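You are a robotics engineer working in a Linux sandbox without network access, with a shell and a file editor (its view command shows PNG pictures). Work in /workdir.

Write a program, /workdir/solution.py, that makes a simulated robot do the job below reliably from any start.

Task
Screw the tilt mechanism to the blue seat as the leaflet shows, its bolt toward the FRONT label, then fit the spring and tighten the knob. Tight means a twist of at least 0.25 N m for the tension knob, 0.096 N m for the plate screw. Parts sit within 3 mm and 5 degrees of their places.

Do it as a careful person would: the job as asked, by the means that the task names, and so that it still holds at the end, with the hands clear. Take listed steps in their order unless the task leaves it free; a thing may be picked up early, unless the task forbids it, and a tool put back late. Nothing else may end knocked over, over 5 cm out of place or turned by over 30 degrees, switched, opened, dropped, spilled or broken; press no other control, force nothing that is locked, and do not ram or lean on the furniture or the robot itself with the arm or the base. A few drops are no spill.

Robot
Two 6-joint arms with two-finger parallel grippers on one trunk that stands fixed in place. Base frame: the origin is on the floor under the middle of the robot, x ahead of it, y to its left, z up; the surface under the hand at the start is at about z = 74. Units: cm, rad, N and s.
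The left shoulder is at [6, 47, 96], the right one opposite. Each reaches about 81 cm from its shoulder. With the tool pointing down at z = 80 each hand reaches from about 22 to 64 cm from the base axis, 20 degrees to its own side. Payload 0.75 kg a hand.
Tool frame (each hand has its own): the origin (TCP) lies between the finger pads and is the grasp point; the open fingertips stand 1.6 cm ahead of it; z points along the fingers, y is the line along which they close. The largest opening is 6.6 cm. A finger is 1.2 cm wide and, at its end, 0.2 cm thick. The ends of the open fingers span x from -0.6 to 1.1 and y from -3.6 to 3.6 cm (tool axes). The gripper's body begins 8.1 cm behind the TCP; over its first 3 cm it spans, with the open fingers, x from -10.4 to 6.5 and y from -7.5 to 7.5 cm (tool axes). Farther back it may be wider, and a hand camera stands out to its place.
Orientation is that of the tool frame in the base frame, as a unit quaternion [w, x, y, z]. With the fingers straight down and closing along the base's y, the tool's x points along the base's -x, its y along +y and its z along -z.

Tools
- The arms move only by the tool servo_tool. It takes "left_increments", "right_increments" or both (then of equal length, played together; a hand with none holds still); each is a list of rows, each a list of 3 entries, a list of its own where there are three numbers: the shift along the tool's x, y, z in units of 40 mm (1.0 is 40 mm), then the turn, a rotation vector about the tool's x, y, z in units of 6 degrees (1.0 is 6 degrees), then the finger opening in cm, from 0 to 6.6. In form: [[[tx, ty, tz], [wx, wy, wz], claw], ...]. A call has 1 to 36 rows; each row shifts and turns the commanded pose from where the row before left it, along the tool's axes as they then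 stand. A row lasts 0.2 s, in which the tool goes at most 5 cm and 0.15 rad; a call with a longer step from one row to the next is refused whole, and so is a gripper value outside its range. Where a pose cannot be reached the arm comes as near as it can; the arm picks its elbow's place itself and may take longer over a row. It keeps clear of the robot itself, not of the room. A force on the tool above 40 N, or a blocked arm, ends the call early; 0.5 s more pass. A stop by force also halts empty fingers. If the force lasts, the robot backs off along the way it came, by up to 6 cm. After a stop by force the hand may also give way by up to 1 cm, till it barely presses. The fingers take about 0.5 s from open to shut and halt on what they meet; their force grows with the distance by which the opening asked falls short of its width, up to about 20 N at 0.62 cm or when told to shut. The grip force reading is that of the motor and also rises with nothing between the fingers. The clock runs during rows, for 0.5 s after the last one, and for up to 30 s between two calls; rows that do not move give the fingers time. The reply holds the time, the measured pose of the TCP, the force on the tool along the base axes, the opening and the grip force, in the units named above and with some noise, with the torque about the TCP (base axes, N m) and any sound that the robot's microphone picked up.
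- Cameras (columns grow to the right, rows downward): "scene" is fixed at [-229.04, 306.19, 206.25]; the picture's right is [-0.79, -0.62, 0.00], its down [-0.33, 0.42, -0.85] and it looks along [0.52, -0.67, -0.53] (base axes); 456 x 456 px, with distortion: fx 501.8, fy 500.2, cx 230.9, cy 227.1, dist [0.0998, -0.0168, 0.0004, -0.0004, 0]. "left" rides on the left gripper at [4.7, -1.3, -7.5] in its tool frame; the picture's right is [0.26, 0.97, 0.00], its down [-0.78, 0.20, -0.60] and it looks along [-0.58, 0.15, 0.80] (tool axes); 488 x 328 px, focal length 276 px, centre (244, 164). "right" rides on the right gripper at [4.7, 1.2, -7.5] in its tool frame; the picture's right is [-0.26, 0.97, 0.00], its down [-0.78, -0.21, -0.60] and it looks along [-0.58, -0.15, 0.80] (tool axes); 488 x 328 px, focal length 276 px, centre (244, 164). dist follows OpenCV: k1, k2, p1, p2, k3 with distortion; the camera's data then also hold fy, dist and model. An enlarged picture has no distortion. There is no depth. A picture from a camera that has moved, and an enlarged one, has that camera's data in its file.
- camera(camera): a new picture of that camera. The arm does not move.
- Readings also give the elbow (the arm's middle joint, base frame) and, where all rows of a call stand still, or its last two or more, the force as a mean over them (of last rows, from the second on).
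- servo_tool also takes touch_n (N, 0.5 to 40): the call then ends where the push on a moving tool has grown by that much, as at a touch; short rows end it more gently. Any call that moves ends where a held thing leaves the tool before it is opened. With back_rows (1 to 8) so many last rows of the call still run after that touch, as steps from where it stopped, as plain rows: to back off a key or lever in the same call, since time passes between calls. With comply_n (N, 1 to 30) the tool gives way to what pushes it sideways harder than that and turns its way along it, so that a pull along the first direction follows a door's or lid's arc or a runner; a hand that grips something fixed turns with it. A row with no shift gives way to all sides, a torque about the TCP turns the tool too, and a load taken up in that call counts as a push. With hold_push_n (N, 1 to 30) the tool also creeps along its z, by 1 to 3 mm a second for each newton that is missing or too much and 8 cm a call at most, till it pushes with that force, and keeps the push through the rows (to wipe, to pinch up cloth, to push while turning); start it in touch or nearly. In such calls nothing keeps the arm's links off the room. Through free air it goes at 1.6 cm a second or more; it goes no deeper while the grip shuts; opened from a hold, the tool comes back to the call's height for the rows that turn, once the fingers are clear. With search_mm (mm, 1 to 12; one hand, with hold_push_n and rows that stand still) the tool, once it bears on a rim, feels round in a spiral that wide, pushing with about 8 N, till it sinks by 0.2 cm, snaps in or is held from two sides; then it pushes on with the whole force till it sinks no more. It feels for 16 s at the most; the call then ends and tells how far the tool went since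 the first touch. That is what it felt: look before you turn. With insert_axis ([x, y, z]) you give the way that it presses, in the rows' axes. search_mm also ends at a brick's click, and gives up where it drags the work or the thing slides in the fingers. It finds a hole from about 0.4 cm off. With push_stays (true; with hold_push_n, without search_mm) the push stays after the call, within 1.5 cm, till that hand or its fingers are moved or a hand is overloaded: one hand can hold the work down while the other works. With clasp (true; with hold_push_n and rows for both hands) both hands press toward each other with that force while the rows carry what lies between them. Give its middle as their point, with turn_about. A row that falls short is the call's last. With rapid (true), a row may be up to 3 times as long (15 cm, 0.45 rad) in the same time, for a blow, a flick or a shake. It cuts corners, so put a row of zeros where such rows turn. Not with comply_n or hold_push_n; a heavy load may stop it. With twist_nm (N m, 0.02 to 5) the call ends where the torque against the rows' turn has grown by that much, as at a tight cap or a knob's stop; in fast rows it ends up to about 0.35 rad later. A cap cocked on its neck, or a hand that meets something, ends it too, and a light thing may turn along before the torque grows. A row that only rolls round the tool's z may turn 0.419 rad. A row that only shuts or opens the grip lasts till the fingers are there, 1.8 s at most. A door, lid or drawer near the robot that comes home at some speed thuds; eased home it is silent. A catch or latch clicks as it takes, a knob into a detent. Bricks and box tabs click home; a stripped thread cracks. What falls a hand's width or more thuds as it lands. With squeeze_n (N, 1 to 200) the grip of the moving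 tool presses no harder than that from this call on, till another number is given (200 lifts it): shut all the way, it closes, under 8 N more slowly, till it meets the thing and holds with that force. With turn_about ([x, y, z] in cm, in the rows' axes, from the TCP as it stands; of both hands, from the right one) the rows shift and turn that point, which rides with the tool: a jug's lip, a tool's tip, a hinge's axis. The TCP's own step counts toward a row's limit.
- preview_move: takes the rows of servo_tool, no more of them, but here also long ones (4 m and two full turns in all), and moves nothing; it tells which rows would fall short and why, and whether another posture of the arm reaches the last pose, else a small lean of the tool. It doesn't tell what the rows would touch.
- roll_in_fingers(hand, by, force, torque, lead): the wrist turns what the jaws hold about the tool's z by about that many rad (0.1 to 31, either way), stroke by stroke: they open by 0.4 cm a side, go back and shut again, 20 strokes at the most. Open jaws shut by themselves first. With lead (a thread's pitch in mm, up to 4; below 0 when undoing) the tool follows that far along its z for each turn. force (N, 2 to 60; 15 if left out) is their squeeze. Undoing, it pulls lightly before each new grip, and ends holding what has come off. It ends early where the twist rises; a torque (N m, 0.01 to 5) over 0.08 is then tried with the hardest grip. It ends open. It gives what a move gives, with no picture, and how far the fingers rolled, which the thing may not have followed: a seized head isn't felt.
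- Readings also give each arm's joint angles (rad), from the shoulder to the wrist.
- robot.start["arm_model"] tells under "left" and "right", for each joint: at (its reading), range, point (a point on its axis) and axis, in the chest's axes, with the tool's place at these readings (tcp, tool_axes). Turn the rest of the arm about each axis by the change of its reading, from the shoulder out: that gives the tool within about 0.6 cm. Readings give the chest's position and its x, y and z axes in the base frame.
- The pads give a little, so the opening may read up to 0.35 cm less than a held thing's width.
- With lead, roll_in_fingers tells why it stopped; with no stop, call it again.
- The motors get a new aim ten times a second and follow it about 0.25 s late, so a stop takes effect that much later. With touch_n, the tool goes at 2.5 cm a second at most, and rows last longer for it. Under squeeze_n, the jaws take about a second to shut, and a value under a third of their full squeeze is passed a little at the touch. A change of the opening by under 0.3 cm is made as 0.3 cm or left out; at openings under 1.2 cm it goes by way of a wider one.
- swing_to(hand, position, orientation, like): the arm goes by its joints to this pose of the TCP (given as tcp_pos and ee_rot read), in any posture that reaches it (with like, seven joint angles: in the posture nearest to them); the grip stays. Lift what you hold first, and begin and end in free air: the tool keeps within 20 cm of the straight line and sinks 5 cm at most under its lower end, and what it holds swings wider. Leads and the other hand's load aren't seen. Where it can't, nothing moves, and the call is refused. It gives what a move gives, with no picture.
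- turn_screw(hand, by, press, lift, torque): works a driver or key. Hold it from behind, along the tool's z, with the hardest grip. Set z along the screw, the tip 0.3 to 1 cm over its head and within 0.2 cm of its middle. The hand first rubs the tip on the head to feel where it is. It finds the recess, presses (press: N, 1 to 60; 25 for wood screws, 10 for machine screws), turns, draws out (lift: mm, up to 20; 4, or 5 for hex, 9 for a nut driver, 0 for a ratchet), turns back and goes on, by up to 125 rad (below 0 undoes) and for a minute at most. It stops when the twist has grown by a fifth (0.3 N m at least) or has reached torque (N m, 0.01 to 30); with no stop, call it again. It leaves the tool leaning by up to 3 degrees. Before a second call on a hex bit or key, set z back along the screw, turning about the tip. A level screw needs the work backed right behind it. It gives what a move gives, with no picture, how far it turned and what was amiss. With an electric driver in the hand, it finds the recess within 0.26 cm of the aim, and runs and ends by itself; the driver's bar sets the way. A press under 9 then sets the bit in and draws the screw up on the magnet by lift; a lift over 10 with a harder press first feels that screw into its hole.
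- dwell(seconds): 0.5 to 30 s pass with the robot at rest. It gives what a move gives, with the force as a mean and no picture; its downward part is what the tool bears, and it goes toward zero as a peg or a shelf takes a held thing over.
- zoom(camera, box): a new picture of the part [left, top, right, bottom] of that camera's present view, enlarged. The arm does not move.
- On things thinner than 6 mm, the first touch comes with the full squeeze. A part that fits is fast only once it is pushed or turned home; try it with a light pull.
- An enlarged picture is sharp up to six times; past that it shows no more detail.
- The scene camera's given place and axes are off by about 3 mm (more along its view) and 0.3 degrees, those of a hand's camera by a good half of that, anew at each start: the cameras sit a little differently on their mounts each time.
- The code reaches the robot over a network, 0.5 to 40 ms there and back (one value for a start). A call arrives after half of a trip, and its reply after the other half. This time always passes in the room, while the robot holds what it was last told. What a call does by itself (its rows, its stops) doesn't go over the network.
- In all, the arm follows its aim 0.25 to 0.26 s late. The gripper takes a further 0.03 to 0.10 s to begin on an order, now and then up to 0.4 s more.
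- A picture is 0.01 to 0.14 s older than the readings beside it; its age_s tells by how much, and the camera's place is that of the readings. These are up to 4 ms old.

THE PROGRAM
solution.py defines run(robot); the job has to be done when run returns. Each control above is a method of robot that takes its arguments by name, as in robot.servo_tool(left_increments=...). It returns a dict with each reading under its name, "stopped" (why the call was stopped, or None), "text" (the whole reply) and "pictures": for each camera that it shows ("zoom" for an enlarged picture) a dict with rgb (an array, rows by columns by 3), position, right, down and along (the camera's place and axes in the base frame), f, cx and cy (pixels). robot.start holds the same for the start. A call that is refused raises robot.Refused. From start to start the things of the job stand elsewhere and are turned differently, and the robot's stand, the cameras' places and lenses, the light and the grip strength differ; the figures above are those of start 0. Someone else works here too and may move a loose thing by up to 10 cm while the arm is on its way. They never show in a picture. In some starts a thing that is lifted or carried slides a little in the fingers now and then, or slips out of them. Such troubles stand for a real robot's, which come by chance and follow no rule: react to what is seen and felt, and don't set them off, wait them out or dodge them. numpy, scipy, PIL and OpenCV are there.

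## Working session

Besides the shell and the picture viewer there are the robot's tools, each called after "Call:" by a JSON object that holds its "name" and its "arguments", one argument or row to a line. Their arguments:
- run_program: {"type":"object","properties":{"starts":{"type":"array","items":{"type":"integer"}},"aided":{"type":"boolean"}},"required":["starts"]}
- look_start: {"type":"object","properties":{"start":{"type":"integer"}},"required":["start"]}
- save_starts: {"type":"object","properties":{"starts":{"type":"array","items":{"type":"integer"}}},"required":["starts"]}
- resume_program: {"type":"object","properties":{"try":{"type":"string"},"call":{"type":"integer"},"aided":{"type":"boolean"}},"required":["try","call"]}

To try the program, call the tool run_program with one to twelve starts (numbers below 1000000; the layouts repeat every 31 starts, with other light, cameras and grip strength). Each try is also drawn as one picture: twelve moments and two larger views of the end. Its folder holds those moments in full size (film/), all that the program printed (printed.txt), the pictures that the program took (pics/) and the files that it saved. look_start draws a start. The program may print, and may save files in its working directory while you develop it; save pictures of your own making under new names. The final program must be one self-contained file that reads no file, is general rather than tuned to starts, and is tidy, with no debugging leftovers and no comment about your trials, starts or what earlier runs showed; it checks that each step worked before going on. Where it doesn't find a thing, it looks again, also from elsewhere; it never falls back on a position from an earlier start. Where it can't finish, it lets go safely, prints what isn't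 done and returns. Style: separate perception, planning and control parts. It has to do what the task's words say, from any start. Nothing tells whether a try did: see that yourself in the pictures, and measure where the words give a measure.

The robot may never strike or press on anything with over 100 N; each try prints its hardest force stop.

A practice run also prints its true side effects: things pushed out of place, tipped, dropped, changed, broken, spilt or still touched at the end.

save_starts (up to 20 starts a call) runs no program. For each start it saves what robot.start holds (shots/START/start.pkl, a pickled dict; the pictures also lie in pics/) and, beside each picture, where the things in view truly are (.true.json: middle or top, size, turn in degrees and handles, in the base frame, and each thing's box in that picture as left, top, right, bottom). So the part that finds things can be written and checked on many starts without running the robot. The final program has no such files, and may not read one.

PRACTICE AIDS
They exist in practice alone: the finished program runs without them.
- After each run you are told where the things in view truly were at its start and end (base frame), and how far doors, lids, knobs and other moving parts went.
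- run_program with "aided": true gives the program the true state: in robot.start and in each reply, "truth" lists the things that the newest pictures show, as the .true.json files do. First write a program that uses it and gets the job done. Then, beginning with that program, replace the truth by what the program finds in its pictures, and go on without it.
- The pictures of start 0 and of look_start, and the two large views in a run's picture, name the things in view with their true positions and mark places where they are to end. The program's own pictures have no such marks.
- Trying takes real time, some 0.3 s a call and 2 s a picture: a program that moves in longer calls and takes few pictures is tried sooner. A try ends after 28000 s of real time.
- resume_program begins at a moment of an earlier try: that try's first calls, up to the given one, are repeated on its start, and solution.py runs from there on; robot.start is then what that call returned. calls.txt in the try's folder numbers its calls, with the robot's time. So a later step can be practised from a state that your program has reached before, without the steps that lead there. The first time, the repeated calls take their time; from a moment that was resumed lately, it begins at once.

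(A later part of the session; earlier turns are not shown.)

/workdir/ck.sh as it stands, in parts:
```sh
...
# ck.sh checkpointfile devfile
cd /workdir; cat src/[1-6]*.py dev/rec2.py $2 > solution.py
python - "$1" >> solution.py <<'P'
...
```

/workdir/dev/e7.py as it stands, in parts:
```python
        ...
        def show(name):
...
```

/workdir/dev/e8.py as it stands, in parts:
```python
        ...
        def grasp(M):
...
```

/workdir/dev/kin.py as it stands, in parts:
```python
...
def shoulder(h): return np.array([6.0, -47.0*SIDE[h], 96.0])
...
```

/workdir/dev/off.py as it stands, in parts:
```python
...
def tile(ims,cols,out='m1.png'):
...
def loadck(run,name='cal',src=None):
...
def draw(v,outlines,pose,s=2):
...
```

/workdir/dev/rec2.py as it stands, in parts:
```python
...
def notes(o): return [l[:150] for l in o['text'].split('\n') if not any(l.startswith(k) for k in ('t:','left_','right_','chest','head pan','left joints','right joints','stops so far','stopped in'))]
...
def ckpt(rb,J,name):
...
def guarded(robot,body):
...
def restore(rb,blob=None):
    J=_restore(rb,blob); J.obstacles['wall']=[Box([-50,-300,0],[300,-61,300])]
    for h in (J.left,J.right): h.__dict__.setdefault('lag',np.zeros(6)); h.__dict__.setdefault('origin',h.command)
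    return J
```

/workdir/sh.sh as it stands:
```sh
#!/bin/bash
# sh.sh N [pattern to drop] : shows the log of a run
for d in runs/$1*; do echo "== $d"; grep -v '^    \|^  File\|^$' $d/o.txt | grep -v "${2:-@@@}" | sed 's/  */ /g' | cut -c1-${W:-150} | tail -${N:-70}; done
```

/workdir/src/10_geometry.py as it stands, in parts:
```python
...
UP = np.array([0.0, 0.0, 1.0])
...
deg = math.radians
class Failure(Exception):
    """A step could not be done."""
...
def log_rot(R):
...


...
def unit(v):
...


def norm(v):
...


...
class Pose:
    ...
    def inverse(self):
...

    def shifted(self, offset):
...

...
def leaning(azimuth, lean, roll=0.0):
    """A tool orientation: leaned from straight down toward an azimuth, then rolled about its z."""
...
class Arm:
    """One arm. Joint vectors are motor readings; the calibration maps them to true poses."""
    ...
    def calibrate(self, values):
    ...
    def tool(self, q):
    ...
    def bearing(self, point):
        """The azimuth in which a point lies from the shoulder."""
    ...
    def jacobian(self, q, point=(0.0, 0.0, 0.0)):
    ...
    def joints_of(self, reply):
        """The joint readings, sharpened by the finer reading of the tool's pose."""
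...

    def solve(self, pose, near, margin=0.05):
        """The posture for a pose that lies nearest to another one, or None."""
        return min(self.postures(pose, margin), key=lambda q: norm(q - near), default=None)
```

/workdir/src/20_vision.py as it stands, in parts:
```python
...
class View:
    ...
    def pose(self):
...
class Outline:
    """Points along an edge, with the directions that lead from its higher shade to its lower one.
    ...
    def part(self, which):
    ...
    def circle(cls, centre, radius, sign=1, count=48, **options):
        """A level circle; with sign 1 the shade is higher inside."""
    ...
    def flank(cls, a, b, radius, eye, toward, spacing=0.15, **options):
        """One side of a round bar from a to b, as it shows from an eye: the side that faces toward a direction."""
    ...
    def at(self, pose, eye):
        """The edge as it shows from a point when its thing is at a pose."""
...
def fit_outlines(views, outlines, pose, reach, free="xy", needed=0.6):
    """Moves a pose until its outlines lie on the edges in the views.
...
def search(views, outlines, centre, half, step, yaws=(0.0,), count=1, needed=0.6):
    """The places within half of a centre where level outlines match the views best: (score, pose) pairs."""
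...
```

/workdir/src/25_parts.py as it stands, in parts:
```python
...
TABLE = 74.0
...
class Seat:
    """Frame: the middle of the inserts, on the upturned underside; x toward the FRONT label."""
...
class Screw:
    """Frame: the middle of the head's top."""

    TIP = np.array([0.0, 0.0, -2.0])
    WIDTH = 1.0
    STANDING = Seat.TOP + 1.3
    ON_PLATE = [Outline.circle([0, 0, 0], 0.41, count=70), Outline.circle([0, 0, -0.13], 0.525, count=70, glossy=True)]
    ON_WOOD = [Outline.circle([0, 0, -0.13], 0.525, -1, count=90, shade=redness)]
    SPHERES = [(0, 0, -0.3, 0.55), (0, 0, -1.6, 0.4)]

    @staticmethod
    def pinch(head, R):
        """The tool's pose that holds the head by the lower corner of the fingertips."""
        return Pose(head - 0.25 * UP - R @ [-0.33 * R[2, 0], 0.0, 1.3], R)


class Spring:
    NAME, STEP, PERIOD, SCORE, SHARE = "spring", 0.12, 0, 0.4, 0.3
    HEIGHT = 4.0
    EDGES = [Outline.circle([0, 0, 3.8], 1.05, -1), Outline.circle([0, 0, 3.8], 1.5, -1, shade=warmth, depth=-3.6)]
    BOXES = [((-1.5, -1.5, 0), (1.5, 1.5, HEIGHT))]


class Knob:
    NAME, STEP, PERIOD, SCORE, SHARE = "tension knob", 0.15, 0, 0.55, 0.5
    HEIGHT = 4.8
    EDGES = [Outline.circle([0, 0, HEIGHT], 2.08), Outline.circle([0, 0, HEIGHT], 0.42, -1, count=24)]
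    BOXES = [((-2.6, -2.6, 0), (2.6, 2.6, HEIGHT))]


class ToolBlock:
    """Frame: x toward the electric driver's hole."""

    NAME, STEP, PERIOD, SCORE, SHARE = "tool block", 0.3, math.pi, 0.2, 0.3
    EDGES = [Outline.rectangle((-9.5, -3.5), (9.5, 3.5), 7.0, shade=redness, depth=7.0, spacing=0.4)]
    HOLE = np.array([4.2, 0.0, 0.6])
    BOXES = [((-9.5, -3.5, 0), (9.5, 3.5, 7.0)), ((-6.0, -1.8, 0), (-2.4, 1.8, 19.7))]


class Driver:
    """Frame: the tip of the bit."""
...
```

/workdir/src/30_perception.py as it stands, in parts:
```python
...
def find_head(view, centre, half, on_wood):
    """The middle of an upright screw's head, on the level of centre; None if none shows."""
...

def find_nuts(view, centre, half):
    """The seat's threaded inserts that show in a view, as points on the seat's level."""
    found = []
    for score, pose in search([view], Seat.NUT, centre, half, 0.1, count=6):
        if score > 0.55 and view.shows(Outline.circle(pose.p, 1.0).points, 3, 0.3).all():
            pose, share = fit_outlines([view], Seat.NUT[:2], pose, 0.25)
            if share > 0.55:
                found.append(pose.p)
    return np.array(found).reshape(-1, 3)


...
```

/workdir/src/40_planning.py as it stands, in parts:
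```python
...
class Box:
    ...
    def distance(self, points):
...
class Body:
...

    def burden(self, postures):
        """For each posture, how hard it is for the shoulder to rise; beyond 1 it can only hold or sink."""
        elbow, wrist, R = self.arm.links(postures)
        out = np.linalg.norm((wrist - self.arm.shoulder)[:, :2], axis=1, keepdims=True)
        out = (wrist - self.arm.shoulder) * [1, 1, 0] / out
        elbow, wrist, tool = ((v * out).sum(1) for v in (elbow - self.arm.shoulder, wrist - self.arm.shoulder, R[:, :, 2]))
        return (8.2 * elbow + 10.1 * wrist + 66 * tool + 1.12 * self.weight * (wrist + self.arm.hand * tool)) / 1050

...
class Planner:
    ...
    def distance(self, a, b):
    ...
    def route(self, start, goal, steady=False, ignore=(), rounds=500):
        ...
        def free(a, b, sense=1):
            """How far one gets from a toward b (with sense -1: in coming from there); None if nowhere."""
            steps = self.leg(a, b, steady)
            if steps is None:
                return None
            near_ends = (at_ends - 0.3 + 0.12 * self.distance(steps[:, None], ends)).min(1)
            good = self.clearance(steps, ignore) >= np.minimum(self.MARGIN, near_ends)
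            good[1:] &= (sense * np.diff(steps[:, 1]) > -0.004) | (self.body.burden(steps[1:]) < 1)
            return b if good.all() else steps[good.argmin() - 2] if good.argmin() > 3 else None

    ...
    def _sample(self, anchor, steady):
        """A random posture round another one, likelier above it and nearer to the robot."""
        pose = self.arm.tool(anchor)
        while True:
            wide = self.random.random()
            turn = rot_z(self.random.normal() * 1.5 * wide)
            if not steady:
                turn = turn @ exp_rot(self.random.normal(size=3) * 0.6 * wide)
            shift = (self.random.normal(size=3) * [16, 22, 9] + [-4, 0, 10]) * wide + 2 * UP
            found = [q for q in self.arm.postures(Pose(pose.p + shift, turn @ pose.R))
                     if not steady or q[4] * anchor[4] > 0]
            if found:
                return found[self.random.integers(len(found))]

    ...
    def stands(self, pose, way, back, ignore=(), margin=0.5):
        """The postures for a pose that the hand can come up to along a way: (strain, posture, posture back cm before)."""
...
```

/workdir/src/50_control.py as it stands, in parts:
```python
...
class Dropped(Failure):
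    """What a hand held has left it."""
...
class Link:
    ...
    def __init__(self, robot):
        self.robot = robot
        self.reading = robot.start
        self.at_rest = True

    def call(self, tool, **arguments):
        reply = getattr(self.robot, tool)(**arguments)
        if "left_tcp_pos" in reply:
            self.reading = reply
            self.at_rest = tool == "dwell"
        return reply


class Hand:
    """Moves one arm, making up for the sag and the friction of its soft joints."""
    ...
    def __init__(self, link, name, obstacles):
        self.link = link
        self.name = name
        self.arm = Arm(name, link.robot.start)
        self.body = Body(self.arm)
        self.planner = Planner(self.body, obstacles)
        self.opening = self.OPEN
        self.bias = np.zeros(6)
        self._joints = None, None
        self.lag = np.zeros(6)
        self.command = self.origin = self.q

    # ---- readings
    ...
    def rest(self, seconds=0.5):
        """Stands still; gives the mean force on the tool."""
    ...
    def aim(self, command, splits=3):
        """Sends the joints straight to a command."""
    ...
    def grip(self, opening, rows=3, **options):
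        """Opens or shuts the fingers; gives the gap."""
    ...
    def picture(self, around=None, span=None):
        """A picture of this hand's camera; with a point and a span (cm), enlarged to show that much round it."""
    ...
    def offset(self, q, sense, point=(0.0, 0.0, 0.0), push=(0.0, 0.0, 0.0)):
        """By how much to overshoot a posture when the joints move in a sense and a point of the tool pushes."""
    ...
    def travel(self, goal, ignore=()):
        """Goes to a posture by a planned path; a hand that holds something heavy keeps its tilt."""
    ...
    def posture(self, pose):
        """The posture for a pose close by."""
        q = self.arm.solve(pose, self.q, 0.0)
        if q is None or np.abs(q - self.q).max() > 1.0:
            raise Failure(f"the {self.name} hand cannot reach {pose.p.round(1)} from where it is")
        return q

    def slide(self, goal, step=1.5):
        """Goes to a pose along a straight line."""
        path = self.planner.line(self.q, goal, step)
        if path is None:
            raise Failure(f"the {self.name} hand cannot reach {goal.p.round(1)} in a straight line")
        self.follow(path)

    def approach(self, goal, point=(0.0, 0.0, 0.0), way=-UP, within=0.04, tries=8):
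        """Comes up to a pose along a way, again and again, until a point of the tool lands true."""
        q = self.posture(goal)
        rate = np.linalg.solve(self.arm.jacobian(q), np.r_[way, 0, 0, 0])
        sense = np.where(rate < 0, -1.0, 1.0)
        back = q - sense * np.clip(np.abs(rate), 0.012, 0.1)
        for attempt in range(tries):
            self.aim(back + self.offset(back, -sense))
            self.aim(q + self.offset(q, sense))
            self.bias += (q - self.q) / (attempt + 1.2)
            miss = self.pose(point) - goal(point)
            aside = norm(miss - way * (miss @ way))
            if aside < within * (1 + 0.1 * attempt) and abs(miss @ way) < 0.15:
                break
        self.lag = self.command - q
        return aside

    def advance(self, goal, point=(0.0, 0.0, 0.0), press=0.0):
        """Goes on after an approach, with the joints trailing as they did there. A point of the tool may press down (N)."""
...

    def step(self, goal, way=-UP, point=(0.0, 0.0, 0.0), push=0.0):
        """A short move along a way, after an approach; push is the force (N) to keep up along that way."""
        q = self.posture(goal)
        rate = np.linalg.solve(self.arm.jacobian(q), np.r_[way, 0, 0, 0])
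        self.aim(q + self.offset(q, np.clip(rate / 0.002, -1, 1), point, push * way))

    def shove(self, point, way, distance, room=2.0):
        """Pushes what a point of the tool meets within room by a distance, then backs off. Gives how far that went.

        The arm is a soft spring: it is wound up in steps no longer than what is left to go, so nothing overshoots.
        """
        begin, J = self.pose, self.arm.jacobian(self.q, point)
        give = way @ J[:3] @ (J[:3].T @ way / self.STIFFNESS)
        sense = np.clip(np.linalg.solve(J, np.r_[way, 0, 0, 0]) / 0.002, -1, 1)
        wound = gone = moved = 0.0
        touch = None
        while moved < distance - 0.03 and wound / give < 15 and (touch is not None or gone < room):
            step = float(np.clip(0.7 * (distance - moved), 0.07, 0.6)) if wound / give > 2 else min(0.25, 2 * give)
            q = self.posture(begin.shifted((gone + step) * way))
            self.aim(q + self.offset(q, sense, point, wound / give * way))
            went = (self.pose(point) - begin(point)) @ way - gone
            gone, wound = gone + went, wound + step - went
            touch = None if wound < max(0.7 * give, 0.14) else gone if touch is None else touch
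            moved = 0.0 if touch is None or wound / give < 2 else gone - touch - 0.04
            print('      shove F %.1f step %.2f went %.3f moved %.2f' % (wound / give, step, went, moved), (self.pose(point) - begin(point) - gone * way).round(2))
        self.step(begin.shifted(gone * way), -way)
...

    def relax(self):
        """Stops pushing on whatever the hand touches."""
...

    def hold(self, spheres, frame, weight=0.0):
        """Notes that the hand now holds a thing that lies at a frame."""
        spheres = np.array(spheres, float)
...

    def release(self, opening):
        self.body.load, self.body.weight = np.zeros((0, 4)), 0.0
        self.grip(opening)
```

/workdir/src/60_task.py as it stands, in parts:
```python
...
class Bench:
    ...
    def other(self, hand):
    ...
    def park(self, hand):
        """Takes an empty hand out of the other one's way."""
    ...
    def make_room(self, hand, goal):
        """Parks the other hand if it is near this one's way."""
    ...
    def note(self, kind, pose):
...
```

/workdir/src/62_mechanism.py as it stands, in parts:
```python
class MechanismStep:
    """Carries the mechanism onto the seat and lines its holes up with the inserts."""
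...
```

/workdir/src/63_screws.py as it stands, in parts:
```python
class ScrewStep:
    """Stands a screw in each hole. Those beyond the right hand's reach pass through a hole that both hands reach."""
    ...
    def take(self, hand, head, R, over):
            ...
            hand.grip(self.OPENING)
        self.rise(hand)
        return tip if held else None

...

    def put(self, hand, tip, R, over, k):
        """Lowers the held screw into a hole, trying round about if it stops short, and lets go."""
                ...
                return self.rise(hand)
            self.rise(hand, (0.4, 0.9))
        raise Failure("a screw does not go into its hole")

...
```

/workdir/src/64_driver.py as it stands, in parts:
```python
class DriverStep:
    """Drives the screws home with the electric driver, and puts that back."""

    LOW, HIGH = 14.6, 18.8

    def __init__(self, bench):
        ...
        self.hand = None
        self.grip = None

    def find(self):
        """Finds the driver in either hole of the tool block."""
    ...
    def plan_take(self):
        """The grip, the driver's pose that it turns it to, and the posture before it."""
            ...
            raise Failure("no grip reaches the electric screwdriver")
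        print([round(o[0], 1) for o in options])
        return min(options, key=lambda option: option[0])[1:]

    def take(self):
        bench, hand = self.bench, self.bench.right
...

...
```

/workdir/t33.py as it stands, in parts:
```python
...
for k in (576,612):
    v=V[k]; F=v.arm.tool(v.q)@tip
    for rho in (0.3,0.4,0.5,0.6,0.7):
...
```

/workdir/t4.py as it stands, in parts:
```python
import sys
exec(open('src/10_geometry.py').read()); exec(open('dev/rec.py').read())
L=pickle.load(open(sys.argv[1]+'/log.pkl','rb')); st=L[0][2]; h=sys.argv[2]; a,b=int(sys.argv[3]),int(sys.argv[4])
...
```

View /workdir/m1.png

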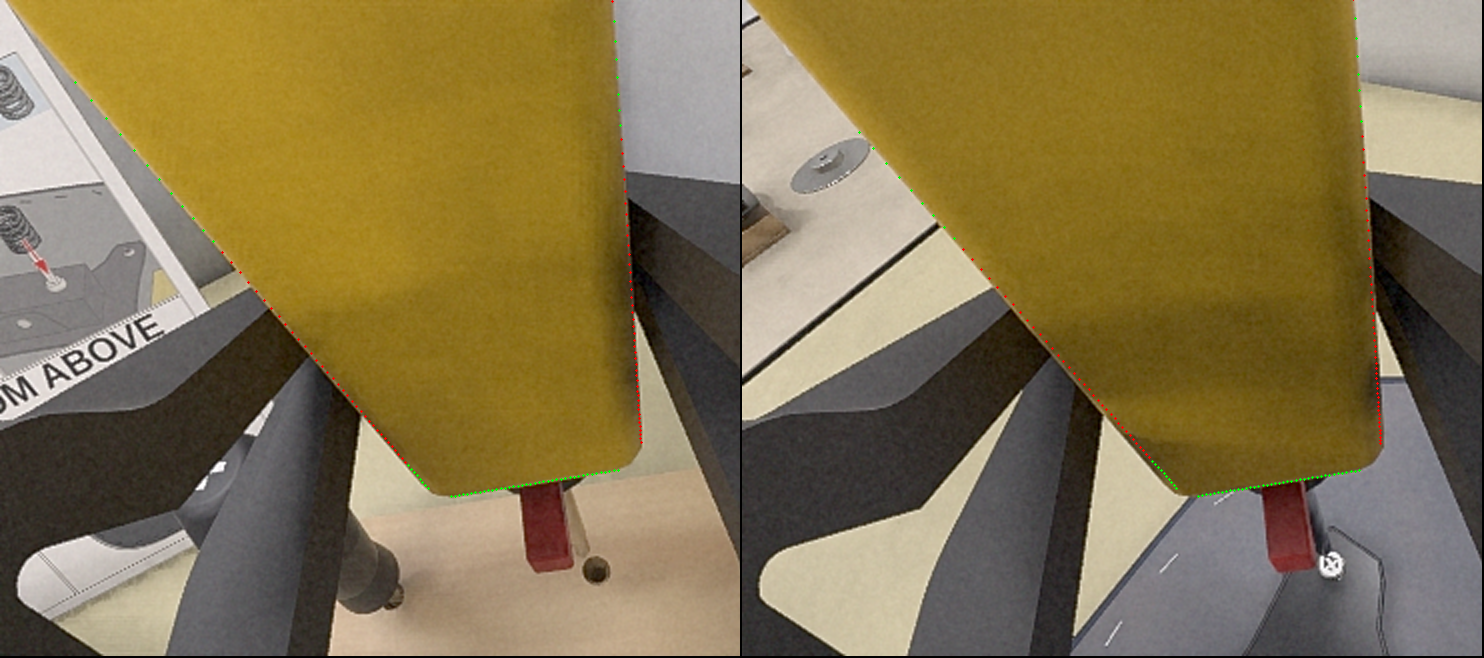

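```bash
cd /workdir && sed -i 's/v=V\[k\]; F=/v=V[k]; v.gap=20; F=/' t33.py && python t33.py
```

```text
576 0.3 0.58 [ 0.023  0.234 -0.215] [ 0.196 -0.273  0.042] [-0.046  0.184 14.385] [  0.582 -14.759]
576 0.4 0.60 [-0.062  0.258 -0.201] [0.497 0.01  0.076] [-0.06   0.131 14.398] [ -6.819 -16.158]
576 0.5 0.62 [-0.011  0.112 -0.066] [ 0.261 -0.137 -0.045] [-0.046  0.045 14.534] [-1.882 -7.765]
576 0.6 0.62 [0.022 0.013 0.034] [ 0.178 -0.228 -0.163] [-0.036 -0.032 14.634] [ 1.354 -2.238]
576 0.7 0.64 [-0.004 -0.04   0.107] [ 0.241 -0.126 -0.196] [-0.036 -0.101 14.707] [-0.754  0.79 ]
612 0.3 0.68 [-0.093  0.333 -0.297] [0.511 0.091 0.164] [-0.07   0.203 14.302] [ -9.459 -19.702]
612 0.4 0.70 [-0.081  0.227 -0.197] [0.389 0.059 0.181] [-0.065  0.128 14.403] [ -7.926 -13.476]
612 0.5 0.71 [-0.068  0.162 -0.113] [0.423 0.037 0.08 ] [-0.059  0.055 14.487] [ -6.817 -10.263]
612 0.6 0.70 [-0.068  0.088 -0.028] [0.41  0.055 0.015] [-0.054 -0.017 14.572] [-6.547 -6.021]
612 0.7 0.71 [-0.054  0.013  0.062] [ 0.411  0.025 -0.072] [-0.047 -0.092 14.661] [-5.195 -2.04 ]
```

```bash
cd /workdir && cat > t34.py <<'P'
exec(open('dev/off.py').read())
import copy
J,V,L=loadck('runs/066_start0','take')
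D=J.D; tip=D.grip.inverse()
J2,V,L=loadck('runs/066_start0','screws','runs/064_start0')
def bit(eye,zt=0.95):
    front=np.round(unit(eye*[1,1,0])); aside=eye*[1,1,0]-front*(eye@front)
    end=Outline.circle([0,0,zt],0.3,count=70); end=end.part(end.outward@unit(front*2+unit(aside))>-0.1)
    parts=[end,Outline.flank(zt*UP,2*UP,0.3,eye,aside,0.1),Outline.flank(2.2*UP,5*UP,0.33,eye,aside,0.15)]
    P=np.vstack([o.points for o in parts]); O=np.vstack([o.outward for o in parts])
    P=eye+(P-eye)*eye[2]/(eye[2]-P[:,2:]); P[:,2]=0
    return Outline(P,O,glossy=True)
ims=[]; vs=[]
for k in (577,587,609):
    v=V[k]; v.gap=20; v.spheres=None; v.q=V[577].q; vs.append(v)
F=v.arm.tool(v.q)@tip; o=bit(F.inverse()(v.pose.p))
for S in [[v] for v in vs]+[vs]:
    r=search(S,[o],F.p,0.3,0.015,[F.yaw],count=1); print([(round(s,2),F.inverse()(p.p)) for s,p in r])
    if len(S)==1: ims.append(draw(S[0],[o],r[0][1],3)[0:750,480:960])
tile(ims,3)
P
python t34.py
```

```text
[(0.73, array([-0.031,  0.036, -0.   ]))]
[(0.76, array([-0.017,  0.042, -0.   ]))]
[(0.62, array([-0.011,  0.028, -0.   ]))]
[(0.68, array([-0.031,  0.036, -0.   ]))]
```

View /workdir/m1.png

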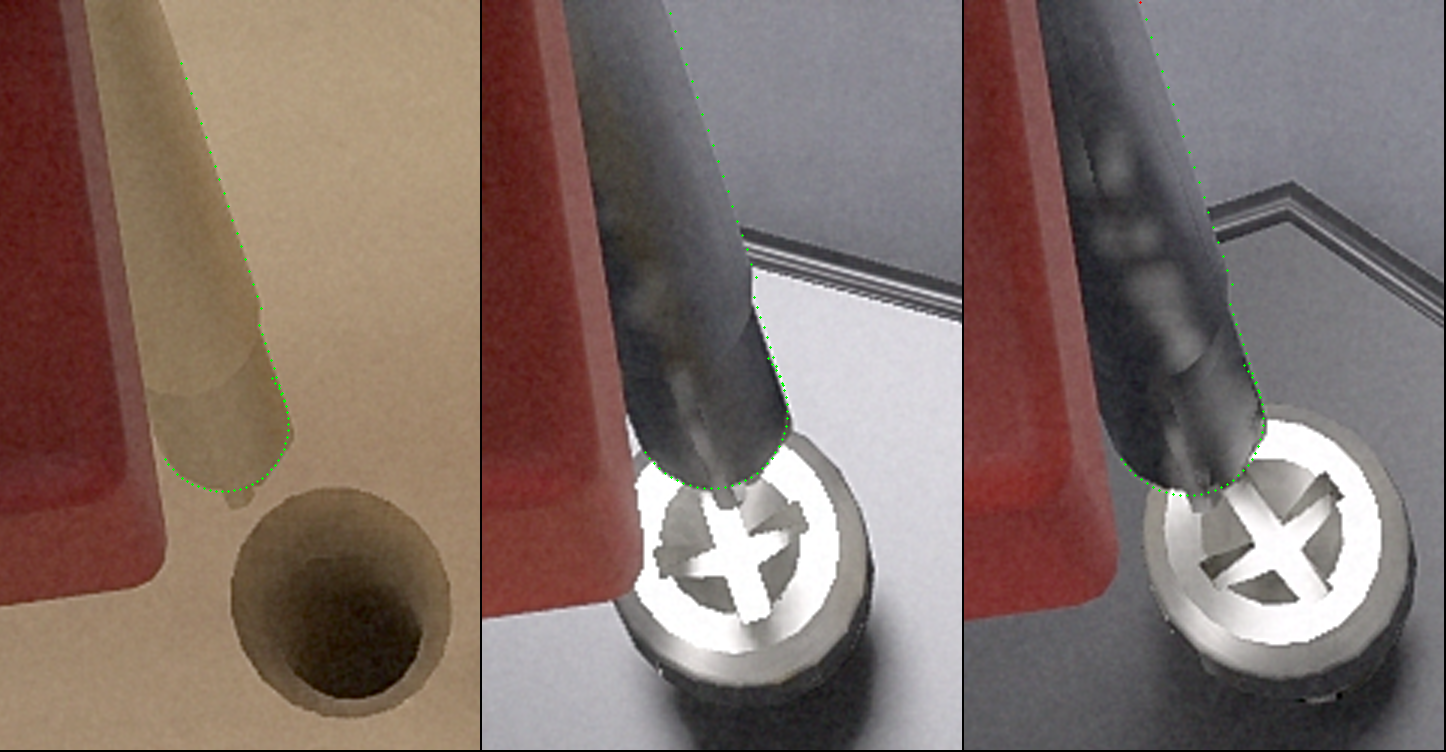

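```bash
cd /workdir && python - <<'P'
def sub(f,a,b,n=1):
    s=open(f).read(); assert a in s,(f,a); open(f,'w').write(s.replace(a,b,n))
f='src/25_parts.py'
sub(f,'''    HOLE = np.array([4.2, 0.0, 0.6])
''','''    HOLE = np.array([4.2, 0.0, 0.6])
    MOUTH = [Outline.circle([0, 0, 0], 0.6, -1, count=80)]
''')
s=open(f).read(); a=s.index('    @staticmethod\n    def grip(height')
open(f,'w').write(s[:a]+'''    @staticmethod
    def grip(height, face):
        """A grip from the side with the camera on top, from where it sees the bit."""
        return Pose(height * UP, leaning(face * math.pi / 2, deg(76), math.pi))

    @staticmethod
    def body(eye):
        """The sides and the lower edge of the yellow body as they show from an eye before one of its faces."""
        front = np.round(unit(eye * [1, 1, 0]))
        side = np.cross(UP, front)
        a, b = (1.45 * (front + k * side) + 11.85 * UP for k in (-1, 1))
        return [Outline.flank(start, end, 0.65, eye, toward, shade=yellowness)
                for start, end, toward in ((a, a + 9 * UP, -side), (b, b + 9 * UP, side), (a, b, front))]

    @staticmethod
    def bit(eye):
        """The end of the bit and the side of it that the way bar leaves free, as they show from such an eye."""
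        front = np.round(unit(eye * [1, 1, 0]))
        side = unit(eye * [1, 1, 0] - front * (eye @ front))
        end = Outline.circle([0, 0, 0.95], 0.3, count=70)
        return [end.part(end.outward @ unit(2 * front + side) > -0.1),
                Outline.flank(0.95 * UP, 2 * UP, 0.3, eye, side, 0.1), Outline.flank(2.2 * UP, 5 * UP, 0.33, eye, side)]
''')
f='src/30_perception.py'
sub(f,'''def find_nuts(''','''def find_mouth(view, centre, half):
    """The middle of the driver's empty hole in the tool block; None if it does not show."""
    score, pose = search([view], ToolBlock.MOUTH, centre, half, 0.03)[0]
    print('      mouth %.2f' % score, pose.p - centre)
    return pose.p if score > 0.6 else None


def find_held_driver(view, pose):
    """The pose of the driver in the camera's own hand, by its body; None if it is not there."""
    view.gap += 4   # the fingers pass behind the outline
    for reach in (1.2, 0.4, 0.1):
        pose, share = fit_outlines([view], Driver.body(pose.inverse()(view.pose.p)), pose, reach, "xyzabt", 0.3)
    print('      body %.2f' % share)
    return pose if share > 0.3 else None


def find_bit(view, pose):
    """The held driver's pose, sharpened by an enlarged picture of its bit."""
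    eye = view.pose.p
    parts = [part.at(pose, eye) for part in Driver.bit(pose.inverse()(eye))]
    sights = np.vstack([part.points for part in parts]) - eye
    level = (eye - pose.p + sights * (pose.p[2] - eye[2]) / sights[:, 2:]) * [1, 1, 0]
    outline = Outline(level, np.vstack([part.outward for part in parts]), glossy=True)
    score, found = search([view], [outline], pose.p, 0.25, 0.015)[0]
    print('      bit %.2f' % score, pose.inverse()(found.p))
    return Pose(found.p, pose.R) if score > 0.45 else pose


def find_nuts(''')
f='src/10_geometry.py'
sub(f,'''    def solve(self, pose, near, margin=0.05):''','''    def without_shoulder(self, q, pose, point):
        """A posture with the shoulder's lift as in q. A point of the tool lies as in the pose; the tool's heading gives way."""
        weights = np.array([1.0, 1.0, 1.0, 30.0, 30.0, 0.3])
        for _ in range(12):
            now = self.tool(q)
            miss = np.r_[pose(point) - now(point), log_rot(pose.R @ now.R.T)] * weights
            change = np.insert(np.linalg.lstsq(np.delete(self.jacobian(q, point), 1, 1) * weights[:, None], miss, rcond=None)[0], 1, 0.0)
            q = q + change * min(1.0, 0.1 / (np.abs(change).max() + 1e-9))
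        return q

    def solve(self, pose, near, margin=0.05):''')
f='src/40_planning.py'
sub(f,'''    def burden(self, postures):
        """For each posture, how hard it is for the shoulder to rise; beyond 1 it can only hold or sink."""''','''    def overloaded(self, postures):
        """For each posture, whether the load on the shoulder is such that it can only hold or sink."""''')
sub(f,'''        return (8.2 * elbow + 10.1 * wrist + 66 * tool + 1.12 * self.weight * (wrist + self.arm.hand * tool)) / 1050''',
'''        return 8.2 * elbow + 10.1 * wrist + 66 * tool + 1.12 * self.weight * (wrist + self.arm.hand * tool) > 1025''')
sub(f,'''> -0.004) | (self.body.burden(steps[1:]) < 1)''','''> -0.001) | ~self.body.overloaded(steps[1:])''')
sub(f,'''        pose = self.arm.tool(anchor)
        while True:''','''        if not steady and self.body.overloaded(anchor)[0] and self.random.random() < 0.7:
            return np.clip(anchor + self.random.normal(size=6) * [0.1, 0, 0.25, 0.7, 0.7, 0.7], Arm.LOW + 0.05, Arm.HIGH - 0.05)
        pose = self.arm.tool(anchor)
        while True:''')
f='src/50_control.py'
sub(f,'''        self.at_rest = True
''','''        self.at_rest = True
        self.clicks = 0
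''')
sub(f,'''        if "left_tcp_pos" in reply:''','''        self.clicks += "heard: click" in reply["text"]
        if "left_tcp_pos" in reply:''')
sub(f,'''        self.lag = np.zeros(6)
''','''        self.lag = np.zeros(6)
        self.pivot = None
''')
sub(f,'''        """The posture for a pose close by."""
''','''        """The posture for a pose close by. An overloaded shoulder stays if the held thing may turn about a pivot instead."""
        if self.pivot is not None and self.body.overloaded(self.q)[0] and pose.p[2] > self.pose.p[2] - 2:
            return self.arm.without_shoulder(self.q, pose, self.pivot)
''')
sub(f,'''    def slide(self, goal''','''    def rate(self, goal, way):
        """How the joints turn for each cm that the tool comes along a way up to a pose."""
        return (self.posture(goal) - self.posture(goal.shifted(-0.1 * way))) / 0.1

    def slide(self, goal''')
sub(f,'''        q = self.posture(goal)
        rate = np.linalg.solve(self.arm.jacobian(q), np.r_[way, 0, 0, 0])
        sense = np.where(rate < 0, -1.0, 1.0)
        back = q - sense * np.clip(np.abs(rate), 0.012, 0.1)
        for attempt in range(tries):
''','''        rate = self.rate(goal, way)
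        sense = np.where(rate < 0, -1.0, 1.0)
        for attempt in range(tries):
            q = self.posture(goal)
            back = q - sense * np.clip(np.abs(rate), 0.012, 0.1)
''')
s=open(f).read(); a=s.index('    def step(self'); b=s.index('    def shove')
open(f,'w').write(s[:a]+'''    def step(self, goal, way=-UP):
        """A short move along a way."""
        q = self.posture(goal)
        self.aim(q + self.offset(q, np.clip(self.rate(goal, way) / 0.002, -1, 1)))

    def rise(self, *heights):
        """Goes straight up to these heights over where it is, step by step."""
        begin = self.pose
        for height in heights:
            self.step(begin.shifted(height * UP), UP)

'''+s[b:])
sub(f,'''    def hold(self, spheres, frame, weight=0.0):
        """Notes that the hand now holds a thing that lies at a frame."""''','''    def hold(self, spheres, frame, weight=0.0, pivots=False):
        """Notes that the hand now holds a thing that lies at a frame, and if it may turn about that frame's vertical."""
        self.pivot = self.pose.inverse()(frame.p) if pivots else None''')
sub(f,'''        self.body.load, self.body.weight = np.zeros((0, 4)), 0.0
''','''        self.body.load, self.body.weight, self.pivot = np.zeros((0, 4)), 0.0, None
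''')
f='src/63_screws.py'
s=open(f).read(); a=s.index('    @staticmethod\n    def rise'); b=s.index('    def put(')
s=s[:a]+s[b:]; s=s.replace('self.rise(hand, (0.4, 0.9))','hand.rise(0.4, 0.9)').replace('self.rise(hand)','hand.rise(0.4, 0.9, 1.5, 3.5)'); open(f,'w').write(s)
f='src/64_driver.py'
s=open(f).read(); a=s.index('    def take(self)')
open(f,'w').write(s[:a]+'''    def grasp(self, hand, place, grip, before):
        """Grips the driver where it stands or is held out; tells if the fingers have it."""
        goal = place @ grip
        way = goal.R[:, 2]
        hand.grip(Hand.OPEN)
        hand.travel(before)
        hand.slide(goal.shifted(-1.2 * way))
        hand.approach(goal, way=way, within=0.08, tries=3)
        held = abs(hand.grip(0.0) - Driver.WIDTH) < 0.2
        print('gap', hand.gap, hand.q, hand.pose.p - goal.p)
        if not held:
            self.withdraw(hand)
        return held

    @staticmethod
    def withdraw(hand):
        hand.release(Hand.OPEN)
        hand.slide(hand.pose.shifted(-6 * hand.pose.R[:, 2]))

    def note_hold(self, hand, pose):
        self.hand, self.grip = hand, pose.inverse() @ hand.pose
        hand.hold(Driver.SPHERES, pose, Driver.WEIGHT, pivots=True)

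    @property
    def pose(self):
        return self.hand.pose @ self.grip.inverse()

    def look(self):
        """Sees how the driver now sits in the hand; gives the enlarged picture of its bit."""
        hand = self.hand
        pose = find_held_driver(hand.picture(), self.pose)
        if pose is None:
            raise Dropped("the electric screwdriver is not seen in the hand")
        view = hand.picture(pose.p, 4.5)
        pose = find_bit(view, pose)
        print('look', (self.pose.inverse() @ pose).p, np.degrees(log_rot((self.pose.inverse() @ pose).R)))
        self.note_hold(hand, pose)
        return view

    def take(self):
        bench, hand = self.bench, self.bench.right
        for _ in range(4):
            self.find()
            grip, place, before = self.plan_take()
            if self.grasp(hand, place, grip, before):
                self.home = bench.places[ToolBlock].inverse() @ bench.places[Driver]
                del bench.obstacles[Driver.NAME]
                self.note_hold(hand, place)
                hand.rise(*np.linspace(0.5, 9.0, 8))
                print('lifted', self.pose.p - place.p, self.pose.R[:, 2], hand.q, hand.body.overloaded(hand.q))
                return
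        raise Failure("the electric screwdriver could not be gripped")

    def stand(self, hand, grip, point, yaws=None):
        """The best way to hold the driver upright on a point: (strain, the driver's pose, the posture over it), or None."""
        if yaws is None:
            heading = hand.arm.bearing(point) - math.atan2(grip.R[1, 2], grip.R[0, 2])
            yaws = [heading + side * deg(turn) for turn in (8, 16, 26, 40, 60, 85) for side in (-1, 1)]
        options = []
        for place in (Pose(point, rot_z(yaw)) for yaw in yaws):
            for strain, q, over in hand.planner.stands(place @ grip, -UP, 3.0, ["other arm"]):
                options.append((strain + hand.planner.distance(over, hand.q) / 150, strain, place, over))
        return min(options, key=lambda option: option[0])[1:] if options else None

    def hover(self, place, height):
        """Brings the tip true to a height over a place."""
        hand, goal = self.hand, (place @ self.grip).shifted(height * UP)
        if hand.pose.p[2] > goal.p[2] + 1:
            hand.step(goal.shifted(0.3 * UP))
        return hand.approach(goal, hand.pivot, tries=5)

    def press(self, place):
        """Sets the bit on a head and follows the screw down till the clutch clicks; tells if it did."""
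        hand, link = self.hand, self.bench.link
        clicks, heights = link.clicks, []
        hand.advance((place @ self.grip).shifted(-0.15 * UP))
        while link.clicks == clicks and (len(heights) < 7 or heights[-5] - heights[-1] > 0.06) and len(heights) < 40:
            heights.append(self.pose.p[2] - place.p[2])
            hand.advance((place @ self.grip).shifted((heights[-1] - 0.05) * UP), hand.pivot, min(2 * len(heights), 7))
            F = hand.rest()
            print('    press', self.pose.p - place.p, F, link.clicks - clicks)
        sunk = place.p[2] - self.pose.p[2]
        hand.relax()
        hand.rise(0.3, 0.8, 1.6, 3.0 + sunk)
        return link.clicks > clicks and sunk > 0.4

    def drive(self, k):
        bench, hand = self.bench, self.hand
        plan = self.stand(hand, self.grip, bench.heads[k])
        print('drive', hand.name, k, plan and (plan[0], plan[2], hand.body.overloaded(plan[2])))
        if plan is None:
            raise Failure("a screw is out of the driver's reach")
        bench.make_room(hand, plan[2])
        hand.travel(plan[2])
        for radius, angle in [(0.0, 0), (0.0, 0)] + [(0.13, a) for a in range(0, 360, 72)]:
            head = find_head(self.look(), bench.heads[k], 0.4, False)
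            place = Pose((bench.heads[k] if head is None else head) + radius * rot_z(deg(angle))[:, 0], rot_z(self.pose.yaw))
            print('hover', self.hover(place, 0.35), self.pose.p - place.p)
            if self.press(place):
                return
        raise Failure("a screw could not be driven home")

    def plan_handover(self, taker, grip):
        """Where to hold the driver out: the giver's posture, and the taker's posture before its grip."""
        giver, seat, options = self.hand, self.bench.seat.p, []
        heading = giver.arm.side * math.pi / 2 - math.atan2(self.grip.R[1, 2], self.grip.R[0, 2])
        for back, turn in itertools.product((11, 15, 19), (0, -15, 15)):
            place = Pose([seat[0] - back, 0.0, Seat.TOP + 7], rot_z(heading + deg(turn)))
            give, take = place @ self.grip, place @ grip
            for gives, takes in itertools.product(*(hand.planner.stands(pose, pose.R[:, 2], 7.0, ["other arm"], 2.0)
                                                    for hand, pose in ((giver, give), (taker, take)))):
                cost = gives[0] + takes[0] + giver.planner.distance(gives[1], giver.q) / 150 + abs(place.p[0] - 33) / 20
                options.append((cost, gives[1], takes[2]))
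        if not options:
            raise Failure("no place is found to hand the driver over")
        return min(options, key=lambda option: option[0])[1:]

    def hand_over(self):
        bench, giver = self.bench, self.hand
        taker = bench.other(giver)
        face = round(math.atan2(self.grip.R[1, 2], self.grip.R[0, 2]) / (math.pi / 2)) + 2
        for _ in range(3):
            self.look()
            grip = Driver.grip(self.grip.p[2] + (self.APART if taker is bench.left else -self.APART), face)
            out, before = self.plan_handover(taker, grip)
            bench.park(taker)
            giver.travel(out)
            self.look()
            place = self.pose
            print('handover', place.p, place.R[:, 2], out, before, grip.p)
            if self.grasp(taker, place, grip, before):
                self.note_hold(taker, place)
                taker.relax()
                self.withdraw(giver)
                return bench.park(giver)
        raise Failure("the driver could not be handed over")

    def put_back(self):
        bench, hand = self.bench, self.hand
        for attempt in range(5):
            home = bench.places[ToolBlock] @ self.home
            mouth = np.r_[home.p[:2], TABLE + 7.0]
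            plan = self.stand(hand, self.grip, mouth + 1.0 * UP, home.yaw + np.radians([0, 7, -7, 14, -14]))
            if plan is None:
                raise Failure("the driver's hole is out of reach")
            hand.travel(plan[2])
            self.look()
            mouth = find_mouth(hand.picture(mouth, 5.0), mouth, 1.5)
            if mouth is None:
                bench.find(bench.left, ToolBlock, [home.p * [1, 1, 0] + TABLE * UP], 12)
                continue
            place = Pose(mouth, rot_z(self.pose.yaw))
            self.hover(place, 0.5)
            if hand.advance((place @ self.grip).shifted(-0.9 * UP), hand.pivot) < 0.4:
                hand.slide((place @ self.grip).shifted((home.p[2] - mouth[2]) * UP), 0.8)
                print('back', self.pose.p - home.p, self.pose.yaw - home.yaw)
                self.withdraw(hand)
                self.hand = None
                return bench.note(Driver, Pose([*mouth[:2], home.p[2]], place.R))
            hand.rise(0.5, 1.5, 3.0)
        raise Failure("the electric screwdriver could not be put back")

    def run(self):
        bench = self.bench
        left, right = bench.left, bench.right
        self.take()
        for hand in (right, left):
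            for k in self.share(hand):
                if self.hand is not hand:
                    self.hand_over()
                self.drive(k)
                self.driven[k] = True
        if self.hand is not right:
            self.hand_over()
        self.put_back()

    def share(self, hand):
        """The screws that a hand is to drive: all if the right one reaches them, else those nearer to its shoulder."""
        bench = self.bench
        far = {arm: [norm((head - arm.arm.shoulder)[:2]) for head in bench.heads] for arm in (bench.left, bench.right)}
        by_right = [max(far[bench.right]) < self.REACH or a < b for a, b in zip(far[bench.right], far[bench.left])]
        return sorted((k for k in range(4) if by_right[k] == (hand is bench.right) and not self.driven[k]), key=far[hand].__getitem__)
''')
sub(f,'    LOW, HIGH = 14.6, 18.8','    LOW, APART, REACH = 14.3, 4.2, 72.0')
sub(f,'        self.grip = None\n','        self.grip = self.home = None\n        self.driven = [False] * 4\n')
sub(f,"        print([round(o[0], 1) for o in options])\n","")
sub('dev/rec2.py',"h.__dict__.setdefault('origin',h.command)","h.__dict__.setdefault('origin',h.command); h.__dict__.setdefault('pivot',None); J.link.__dict__.setdefault('clicks',0)")
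P
cat > dev/e34.py <<'P'
def stages(rb,J): return (('cal',lambda:print(J.calibrate().round(2),J.seat.p)),('mech',lambda:MechanismStep(J).run()),('right',J.survey_tools),('screws',lambda:ScrewStep(J).run()),('driver',lambda:DriverStep(J).run()))
def upto(rb,J):
    done=J.__dict__.setdefault('done',[])
    for name,f in stages(rb,J):
        if name not in done:
            f(); done.append(name); ckpt(rb,J,name)
def body(rb,J): upto(rb,J)
def run(robot): guarded(robot,body)
P
grep -h -o "heard.*" runs/03*/printed.txt | sort | uniq -c | head -5;  ./ck.sh runs/064_start0/screws.ck dev/e34.py
```

```text
call 554
```

```bash
cd /workdir && grep -r -h -o ".\{30\}click.\{30\}" runs/*/printed.txt | sort | uniq -c | head -5; grep -l click runs/*/printed.txt
```

```text
runs/041_start8/printed.txt
```

Call:
{"name": "resume_program", "arguments": {
  "try": "064_start0",
  "call": 554
}}

```text
start 0: the program ran to its end; ended at 697 s after 107 calls; force stops 0; side effects: ty drivers power is still touched; picture: runs/068_start0/film.png
truly, at the start (base frame, cm): blue typist seat middle [47.0, 3.5, 76.9], turned -90.0 degrees; tilt mechanism middle [47.9, 42.5, 78.9], turned -103.0 degrees; tension knob middle [41.6, -31.6, 76.4], turned -64.0 degrees; plate screw middle [33.4, -34.1, 76.2], turned -84.0 degrees; electric cross screwdriver middle [53.2, -35.9, 89.9], turned -114.0 degrees; way bar (green end pushed in: it drives in; red: o middle [52.7, -35.7, 84.8], slid to 0.5 (shut -0.5, open 0.5); cross screwdriver middle [56.6, -28.3, 84.1], turned -114.0 degrees; screw block middle [32.9, -28.9, 75.0], turned -84.0 degrees; tool block middle [54.9, -32.0, 77.5], turned -114.0 degrees
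truly, at the end (base frame, cm): blue typist seat middle [47.0, 3.5, 76.9], turned -91.0 degrees; tilt mechanism middle [52.3, 3.4, 84.7], turned -90.0 degrees; tension knob middle [41.6, -31.6, 76.4], turned -64.0 degrees; plate screw middle [54.4, -7.1, 79.5], turned 39.0 degrees; plate screw middle [54.6, 13.9, 80.1], turned -19.0 degrees; electric cross screwdriver middle [54.8, -10.9, 93.2], turned -118.0 degrees; way bar (green end pushed in: it drives in; red: o middle [52.8, -7.2, 90.4], slid to 0.5 (shut -0.5, open 0.5); electric cross screwdriver shaft middle [51.6, -3.3, 87.0], turned to -4498.1 degrees (shut 0.0, open 360.0); cross screwdriver middle [56.6, -28.3, 84.1], turned -114.0 degrees; tool block middle [54.9, -32.0, 77.5], turned -114.0 degrees; leaflet middle [79.0, -4.1, 87.3], turned -93.0 degrees
truly, parts that move: way bar (green end pushed in: it drives in; red: o slides from -5 (shut) to 5 (open) mm: 5 at the start, 5 to 5 on the way, 5 at the end; electric cross screwdriver shaft turns from 0 (shut) to 360 (open) degrees: -0.2 at the start, -4498.4 to -0.2 on the way, -4498.1 at the end
Bumped('right hand: stopped (right hand): the arm was blocked; the commanded pose is now the measured one')
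```

```bash
cd /workdir && W=170 N=150 ./sh.sh 068
```

```text
== runs/068_start0
#564 driver None
#564 driver (array([-0.103, -0.048, -0. ]), 0.0035212394734127628)
#575 gap 4.16 [ 0.567 0.509 2.085 -2.006 1.086 -0.458] [ 0.085 0.092 -0.047]
#583 lifted [0.026 0.219 8.969] [ 0.002 -0.002 1. ] [ 0.571 0.273 2.059 -1.847 0.998 -0.752] [False]
#583 drive right 3 (np.float64(0.0), array([ 1.032, 0.234, 2.103, -2.404, 0.669, -0.484]), array([False]))
#587 body 0.89
#588 bit 0.74 [ 0.011 -0.063 0.001]
#588 look [-0.014 0.04 -0.018] [ 0.66 -0.21 0.059]
#588 head 0.85 [-0.04 -0.02 0. ]
#599 hover 0.03567575766908945 [ 0.006 -0.035 0.321]
#602 press [-0.011 -0.012 -0.211] [-1.01 -0.39 2.04] 0
#604 press [-0.006 -0.056 -0.347] [0.4 0.19 3.35] 0
#606 press [ 0.012 -0.026 -0.455] [-0.65 0.3 6.28] 0
#608 press [-0.007 -0.026 -0.581] [0.74 1.25 5.79] 0
#610 press [-0.002 -0.102 -0.707] [0.96 1.06 7.34] 0
#612 press [-0.061 -0.092 -0.854] [0.48 0.52 7.18] 0
#614 press [-0.009 -0.096 -0.906] [0.76 0.8 6.84] 1
#619 drive right 0 (np.float64(0.0), array([ 0.753, 0.486, 1.666, -2.598, 0.399, -0.424]), array([False]))
#623 body 0.83
#624 bit 0.71 [ 0.009 -0.041 0.002]
#624 look [-0.004 0.728 -0.055] [ 2.776 -0.018 0.425]
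#624 head 0.83 [-0.06 0.02 0. ]
#633 hover 0.04319342984683997 [-0.008 -0.042 0.369]
#636 press [ 0.015 -0.047 -0.255] [-0.26 0.2 2.34] 0
#638 press [ 0.013 -0.081 -0.287] [0.35 0.11 4.01] 0
#640 press [ 0.022 -0.065 -0.34 ] [0.95 0.46 5.92] 0
#642 press [ 0.024 -0.086 -0.515] [1.56 1.5 6.17] 0
#644 press [ 0.008 -0.085 -0.616] [1.5 1.62 6.78] 0
#646 press [-0.021 -0.09 -0.763] [1.44 1.13 7.2 ] 0
#648 press [-0.009 -0.098 -0.911] [1.16 1.19 7.26] 0
#650 press [ 0.014 -0.09 -0.941] [1.7 1.34 7.64] 1
#657 body 0.92
#658 bit 0.72 [ 0.057 -0.215 -0.002]
#658 look [ 0.089 0.633 -0.075] [ 3.141 -0.151 0.072]
#661 Traceback (most recent call last):
<run_path>.Bumped: right hand: stopped (right hand): the arm was blocked; the commanded pose is now the measured one
#661 real 94 s, 108 calls
```

```bash
cd /workdir && cat > t35.py <<'P'
exec(open('dev/off.py').read())
run,ck,src,hn,lo,hi=sys.argv[1:7]; tip=np.array(eval(sys.argv[7])) if len(sys.argv)>7 else np.zeros(3)
J,V,L=loadck('runs/'+run,ck,'runs/'+src); h=getattr(J,hn)
for i in range(int(lo),int(hi)+1):
    n,kw,o=L[i]
    if 'left_tcp_pos' not in o or n in('camera','zoom'): print(i,n); continue
    q=h.arm.joints_of(o); P=h.arm.tool(q); c=np.delete(kw['like'],2) if kw.get('hand')==hn else None
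    print(i,n[:5],o['t'],P(tip).round(2),'q',q.round(2),'c-q',None if c is None else ((c-q)*1000).round().astype(int),'F',o.get(hn+'_mean force',o[hn+'_force']),o[hn+'_finger_gap'],o[hn+'_gripper_force'],(o['stopped'] or '')[20:50],[x[:40] for x in notes(o) if 'heard' in x] or '')
P
python - <<'P'
exec(open('dev/off.py').read()); print(Driver.grip(14.3,0).inverse().p)
P
python t35.py 068_start0 screws 064_start0 right 613 622 "[-13.875,0,3.46]" | sed 's/  */ /g'; python t35.py 068_start0 screws 064_start0 right 649 661 "[-13.875,0,3.46]"| sed 's/  */ /g'
```

```text
[-13.875  -0.      3.459]
613 swing 658.4 [39.44 -6.3 80.17] q [ 1.02 0.32 2.13 -2.51 0.74 -0.35] c-q [ 0 9 5 5 4 -3] F [1.9, 2.1, 6.1] 4.19 19.9 
614 dwell 659.4 [39.49 -6.31 80.16] q [ 1.02 0.33 2.13 -2.52 0.74 -0.36] c-q None F [0.76, 0.8, 6.84] 4.19 20.2 ['heard: click']
615 swing 660.2 [39.46 -6.3 80.13] q [ 1.03 0.33 2.13 -2.52 0.74 -0.36] c-q [ 0 -23 -12 -3 4 2] F [0.3, -0.3, -2.9] 4.16 20.5 
616 swing 660.9 [39.37 -6.35 80.12] q [ 1.03 0.32 2.12 -2.51 0.73 -0.37] c-q [ 2 -42 -19 3 8 -1] F [1.3, 0.8, -8.1] 4.19 19.6 
617 swing 661.6 [39.19 -6.44 80.16] q [ 1.03 0.32 2.12 -2.5 0.71 -0.39] c-q [ 2 -49 -20 2 11 -4] F [1.1, 1.9, -10.9] 4.19 20.1 
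618 swing 662.4 [38.88 -6.61 80.26] q [ 1.03 0.31 2.12 -2.48 0.69 -0.4 ] c-q [ 2 -58 -24 2 16 -10] F [-0.2, 0.4, -11.0] 4.19 20.4 
619 swing 663.1 [39.48 -6.15 84.01] q [ 1.03 0.23 2.1 -2.41 0.65 -0.49] c-q [ 1 -39 -18 -1 1 -6] F [-0.3, 0.7, -6.2] 4.16 20.1 
620 swing 664.3 [48.55 -7.64 84.91] q [ 0.86 0.34 1.85 -2.35 0.47 -0.67] c-q [ 3 -10 -23 -2 -3 -5] F [-2.2, -2.3, -2.8] 4.16 19.6 
621 swing 665.3 [54.81 -6.33 84.19] q [ 0.75 0.48 1.66 -2.58 0.4 -0.44] c-q [ 3 -10 -22 -23 5 19] F [-3.1, -2.7, -2.1] 4.16 19.9 
622 dwell 666.3 [54.73 -6.18 84.25] q [ 0.75 0.48 1.66 -2.58 0.39 -0.44] c-q None F [-3.39, -2.85, -2.37] 4.16 19.6 
649 swing 686.9 [53.87 -6.51 80.22] q [ 0.76 0.55 1.68 -2.62 0.43 -0.39] c-q [-2 7 5 4 -6 1] F [0.9, -0.2, 8.6] 4.19 20.6 
650 dwell 687.9 [53.88 -6.51 80.21] q [ 0.76 0.55 1.68 -2.62 0.43 -0.4 ] c-q None F [1.7, 1.34, 7.64] 4.19 20.5 ['heard: click']
651 swing 688.7 [53.85 -6.47 80.2 ] q [ 0.76 0.55 1.68 -2.62 0.43 -0.41] c-q [ 0 -30 -14 -6 5 6] F [-0.3, 0.6, -3.1] 4.19 20.2 
652 swing 689.4 [53.78 -6.49 80.2 ] q [ 0.76 0.55 1.67 -2.61 0.41 -0.42] c-q [ 3 -52 -21 6 8 -4] F [2.3, 0.9, -8.2] 4.19 20.4 
653 swing 690.1 [53.62 -6.56 80.23] q [ 0.76 0.54 1.67 -2.59 0.4 -0.44] c-q [ 3 -58 -23 6 8 -6] F [1.8, 1.0, -9.5] 4.19 19.9 
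654 swing 690.9 [53.39 -6.66 80.26] q [ 0.76 0.54 1.67 -2.56 0.38 -0.46] c-q [ 3 -69 -25 8 10 -9] F [2.3, 2.5, -11.2] 4.19 20.3 
655 swing 691.7 [53.16 -6.79 80.33] q [ 0.76 0.54 1.65 -2.46 0.35 -0.57] c-q [ -1 -109 -24 7 -2 -10] F [7.8, 6.5, -14.1] 4.19 19.6 
656 dwell 692.7 [53.15 -6.77 80.38] q [ 0.76 0.54 1.65 -2.45 0.34 -0.58] c-q None F [7.0, 6.17, -13.86] 4.19 20.1 
657 camera
658 zoom
659 swing 693.8 [53.17 -6.74 80.47] q [ 0.76 0.54 1.65 -2.45 0.34 -0.58] c-q None F [7.1, 7.8, -12.6] 4.19 19.8 
660 swing 695.6 [51.7 -3.74 81.96] q [ 0.76 0.53 1.57 -1.62 0.41 -0.8 ] c-q [ -1 -92 -24 -4 7 1] F [5.4, 6.8, -10.8] 4.19 20.6 
661 swing 697.5 [48.77 1.17 84.93] q [ 0.75 0.53 1.49 -0.85 0.48 -0.99] c-q [ -3 -136 -24 46 0 -15] F [0.6, 0.3, -2.4] 4.19 20.5 : the arm was blocked; the com 
```

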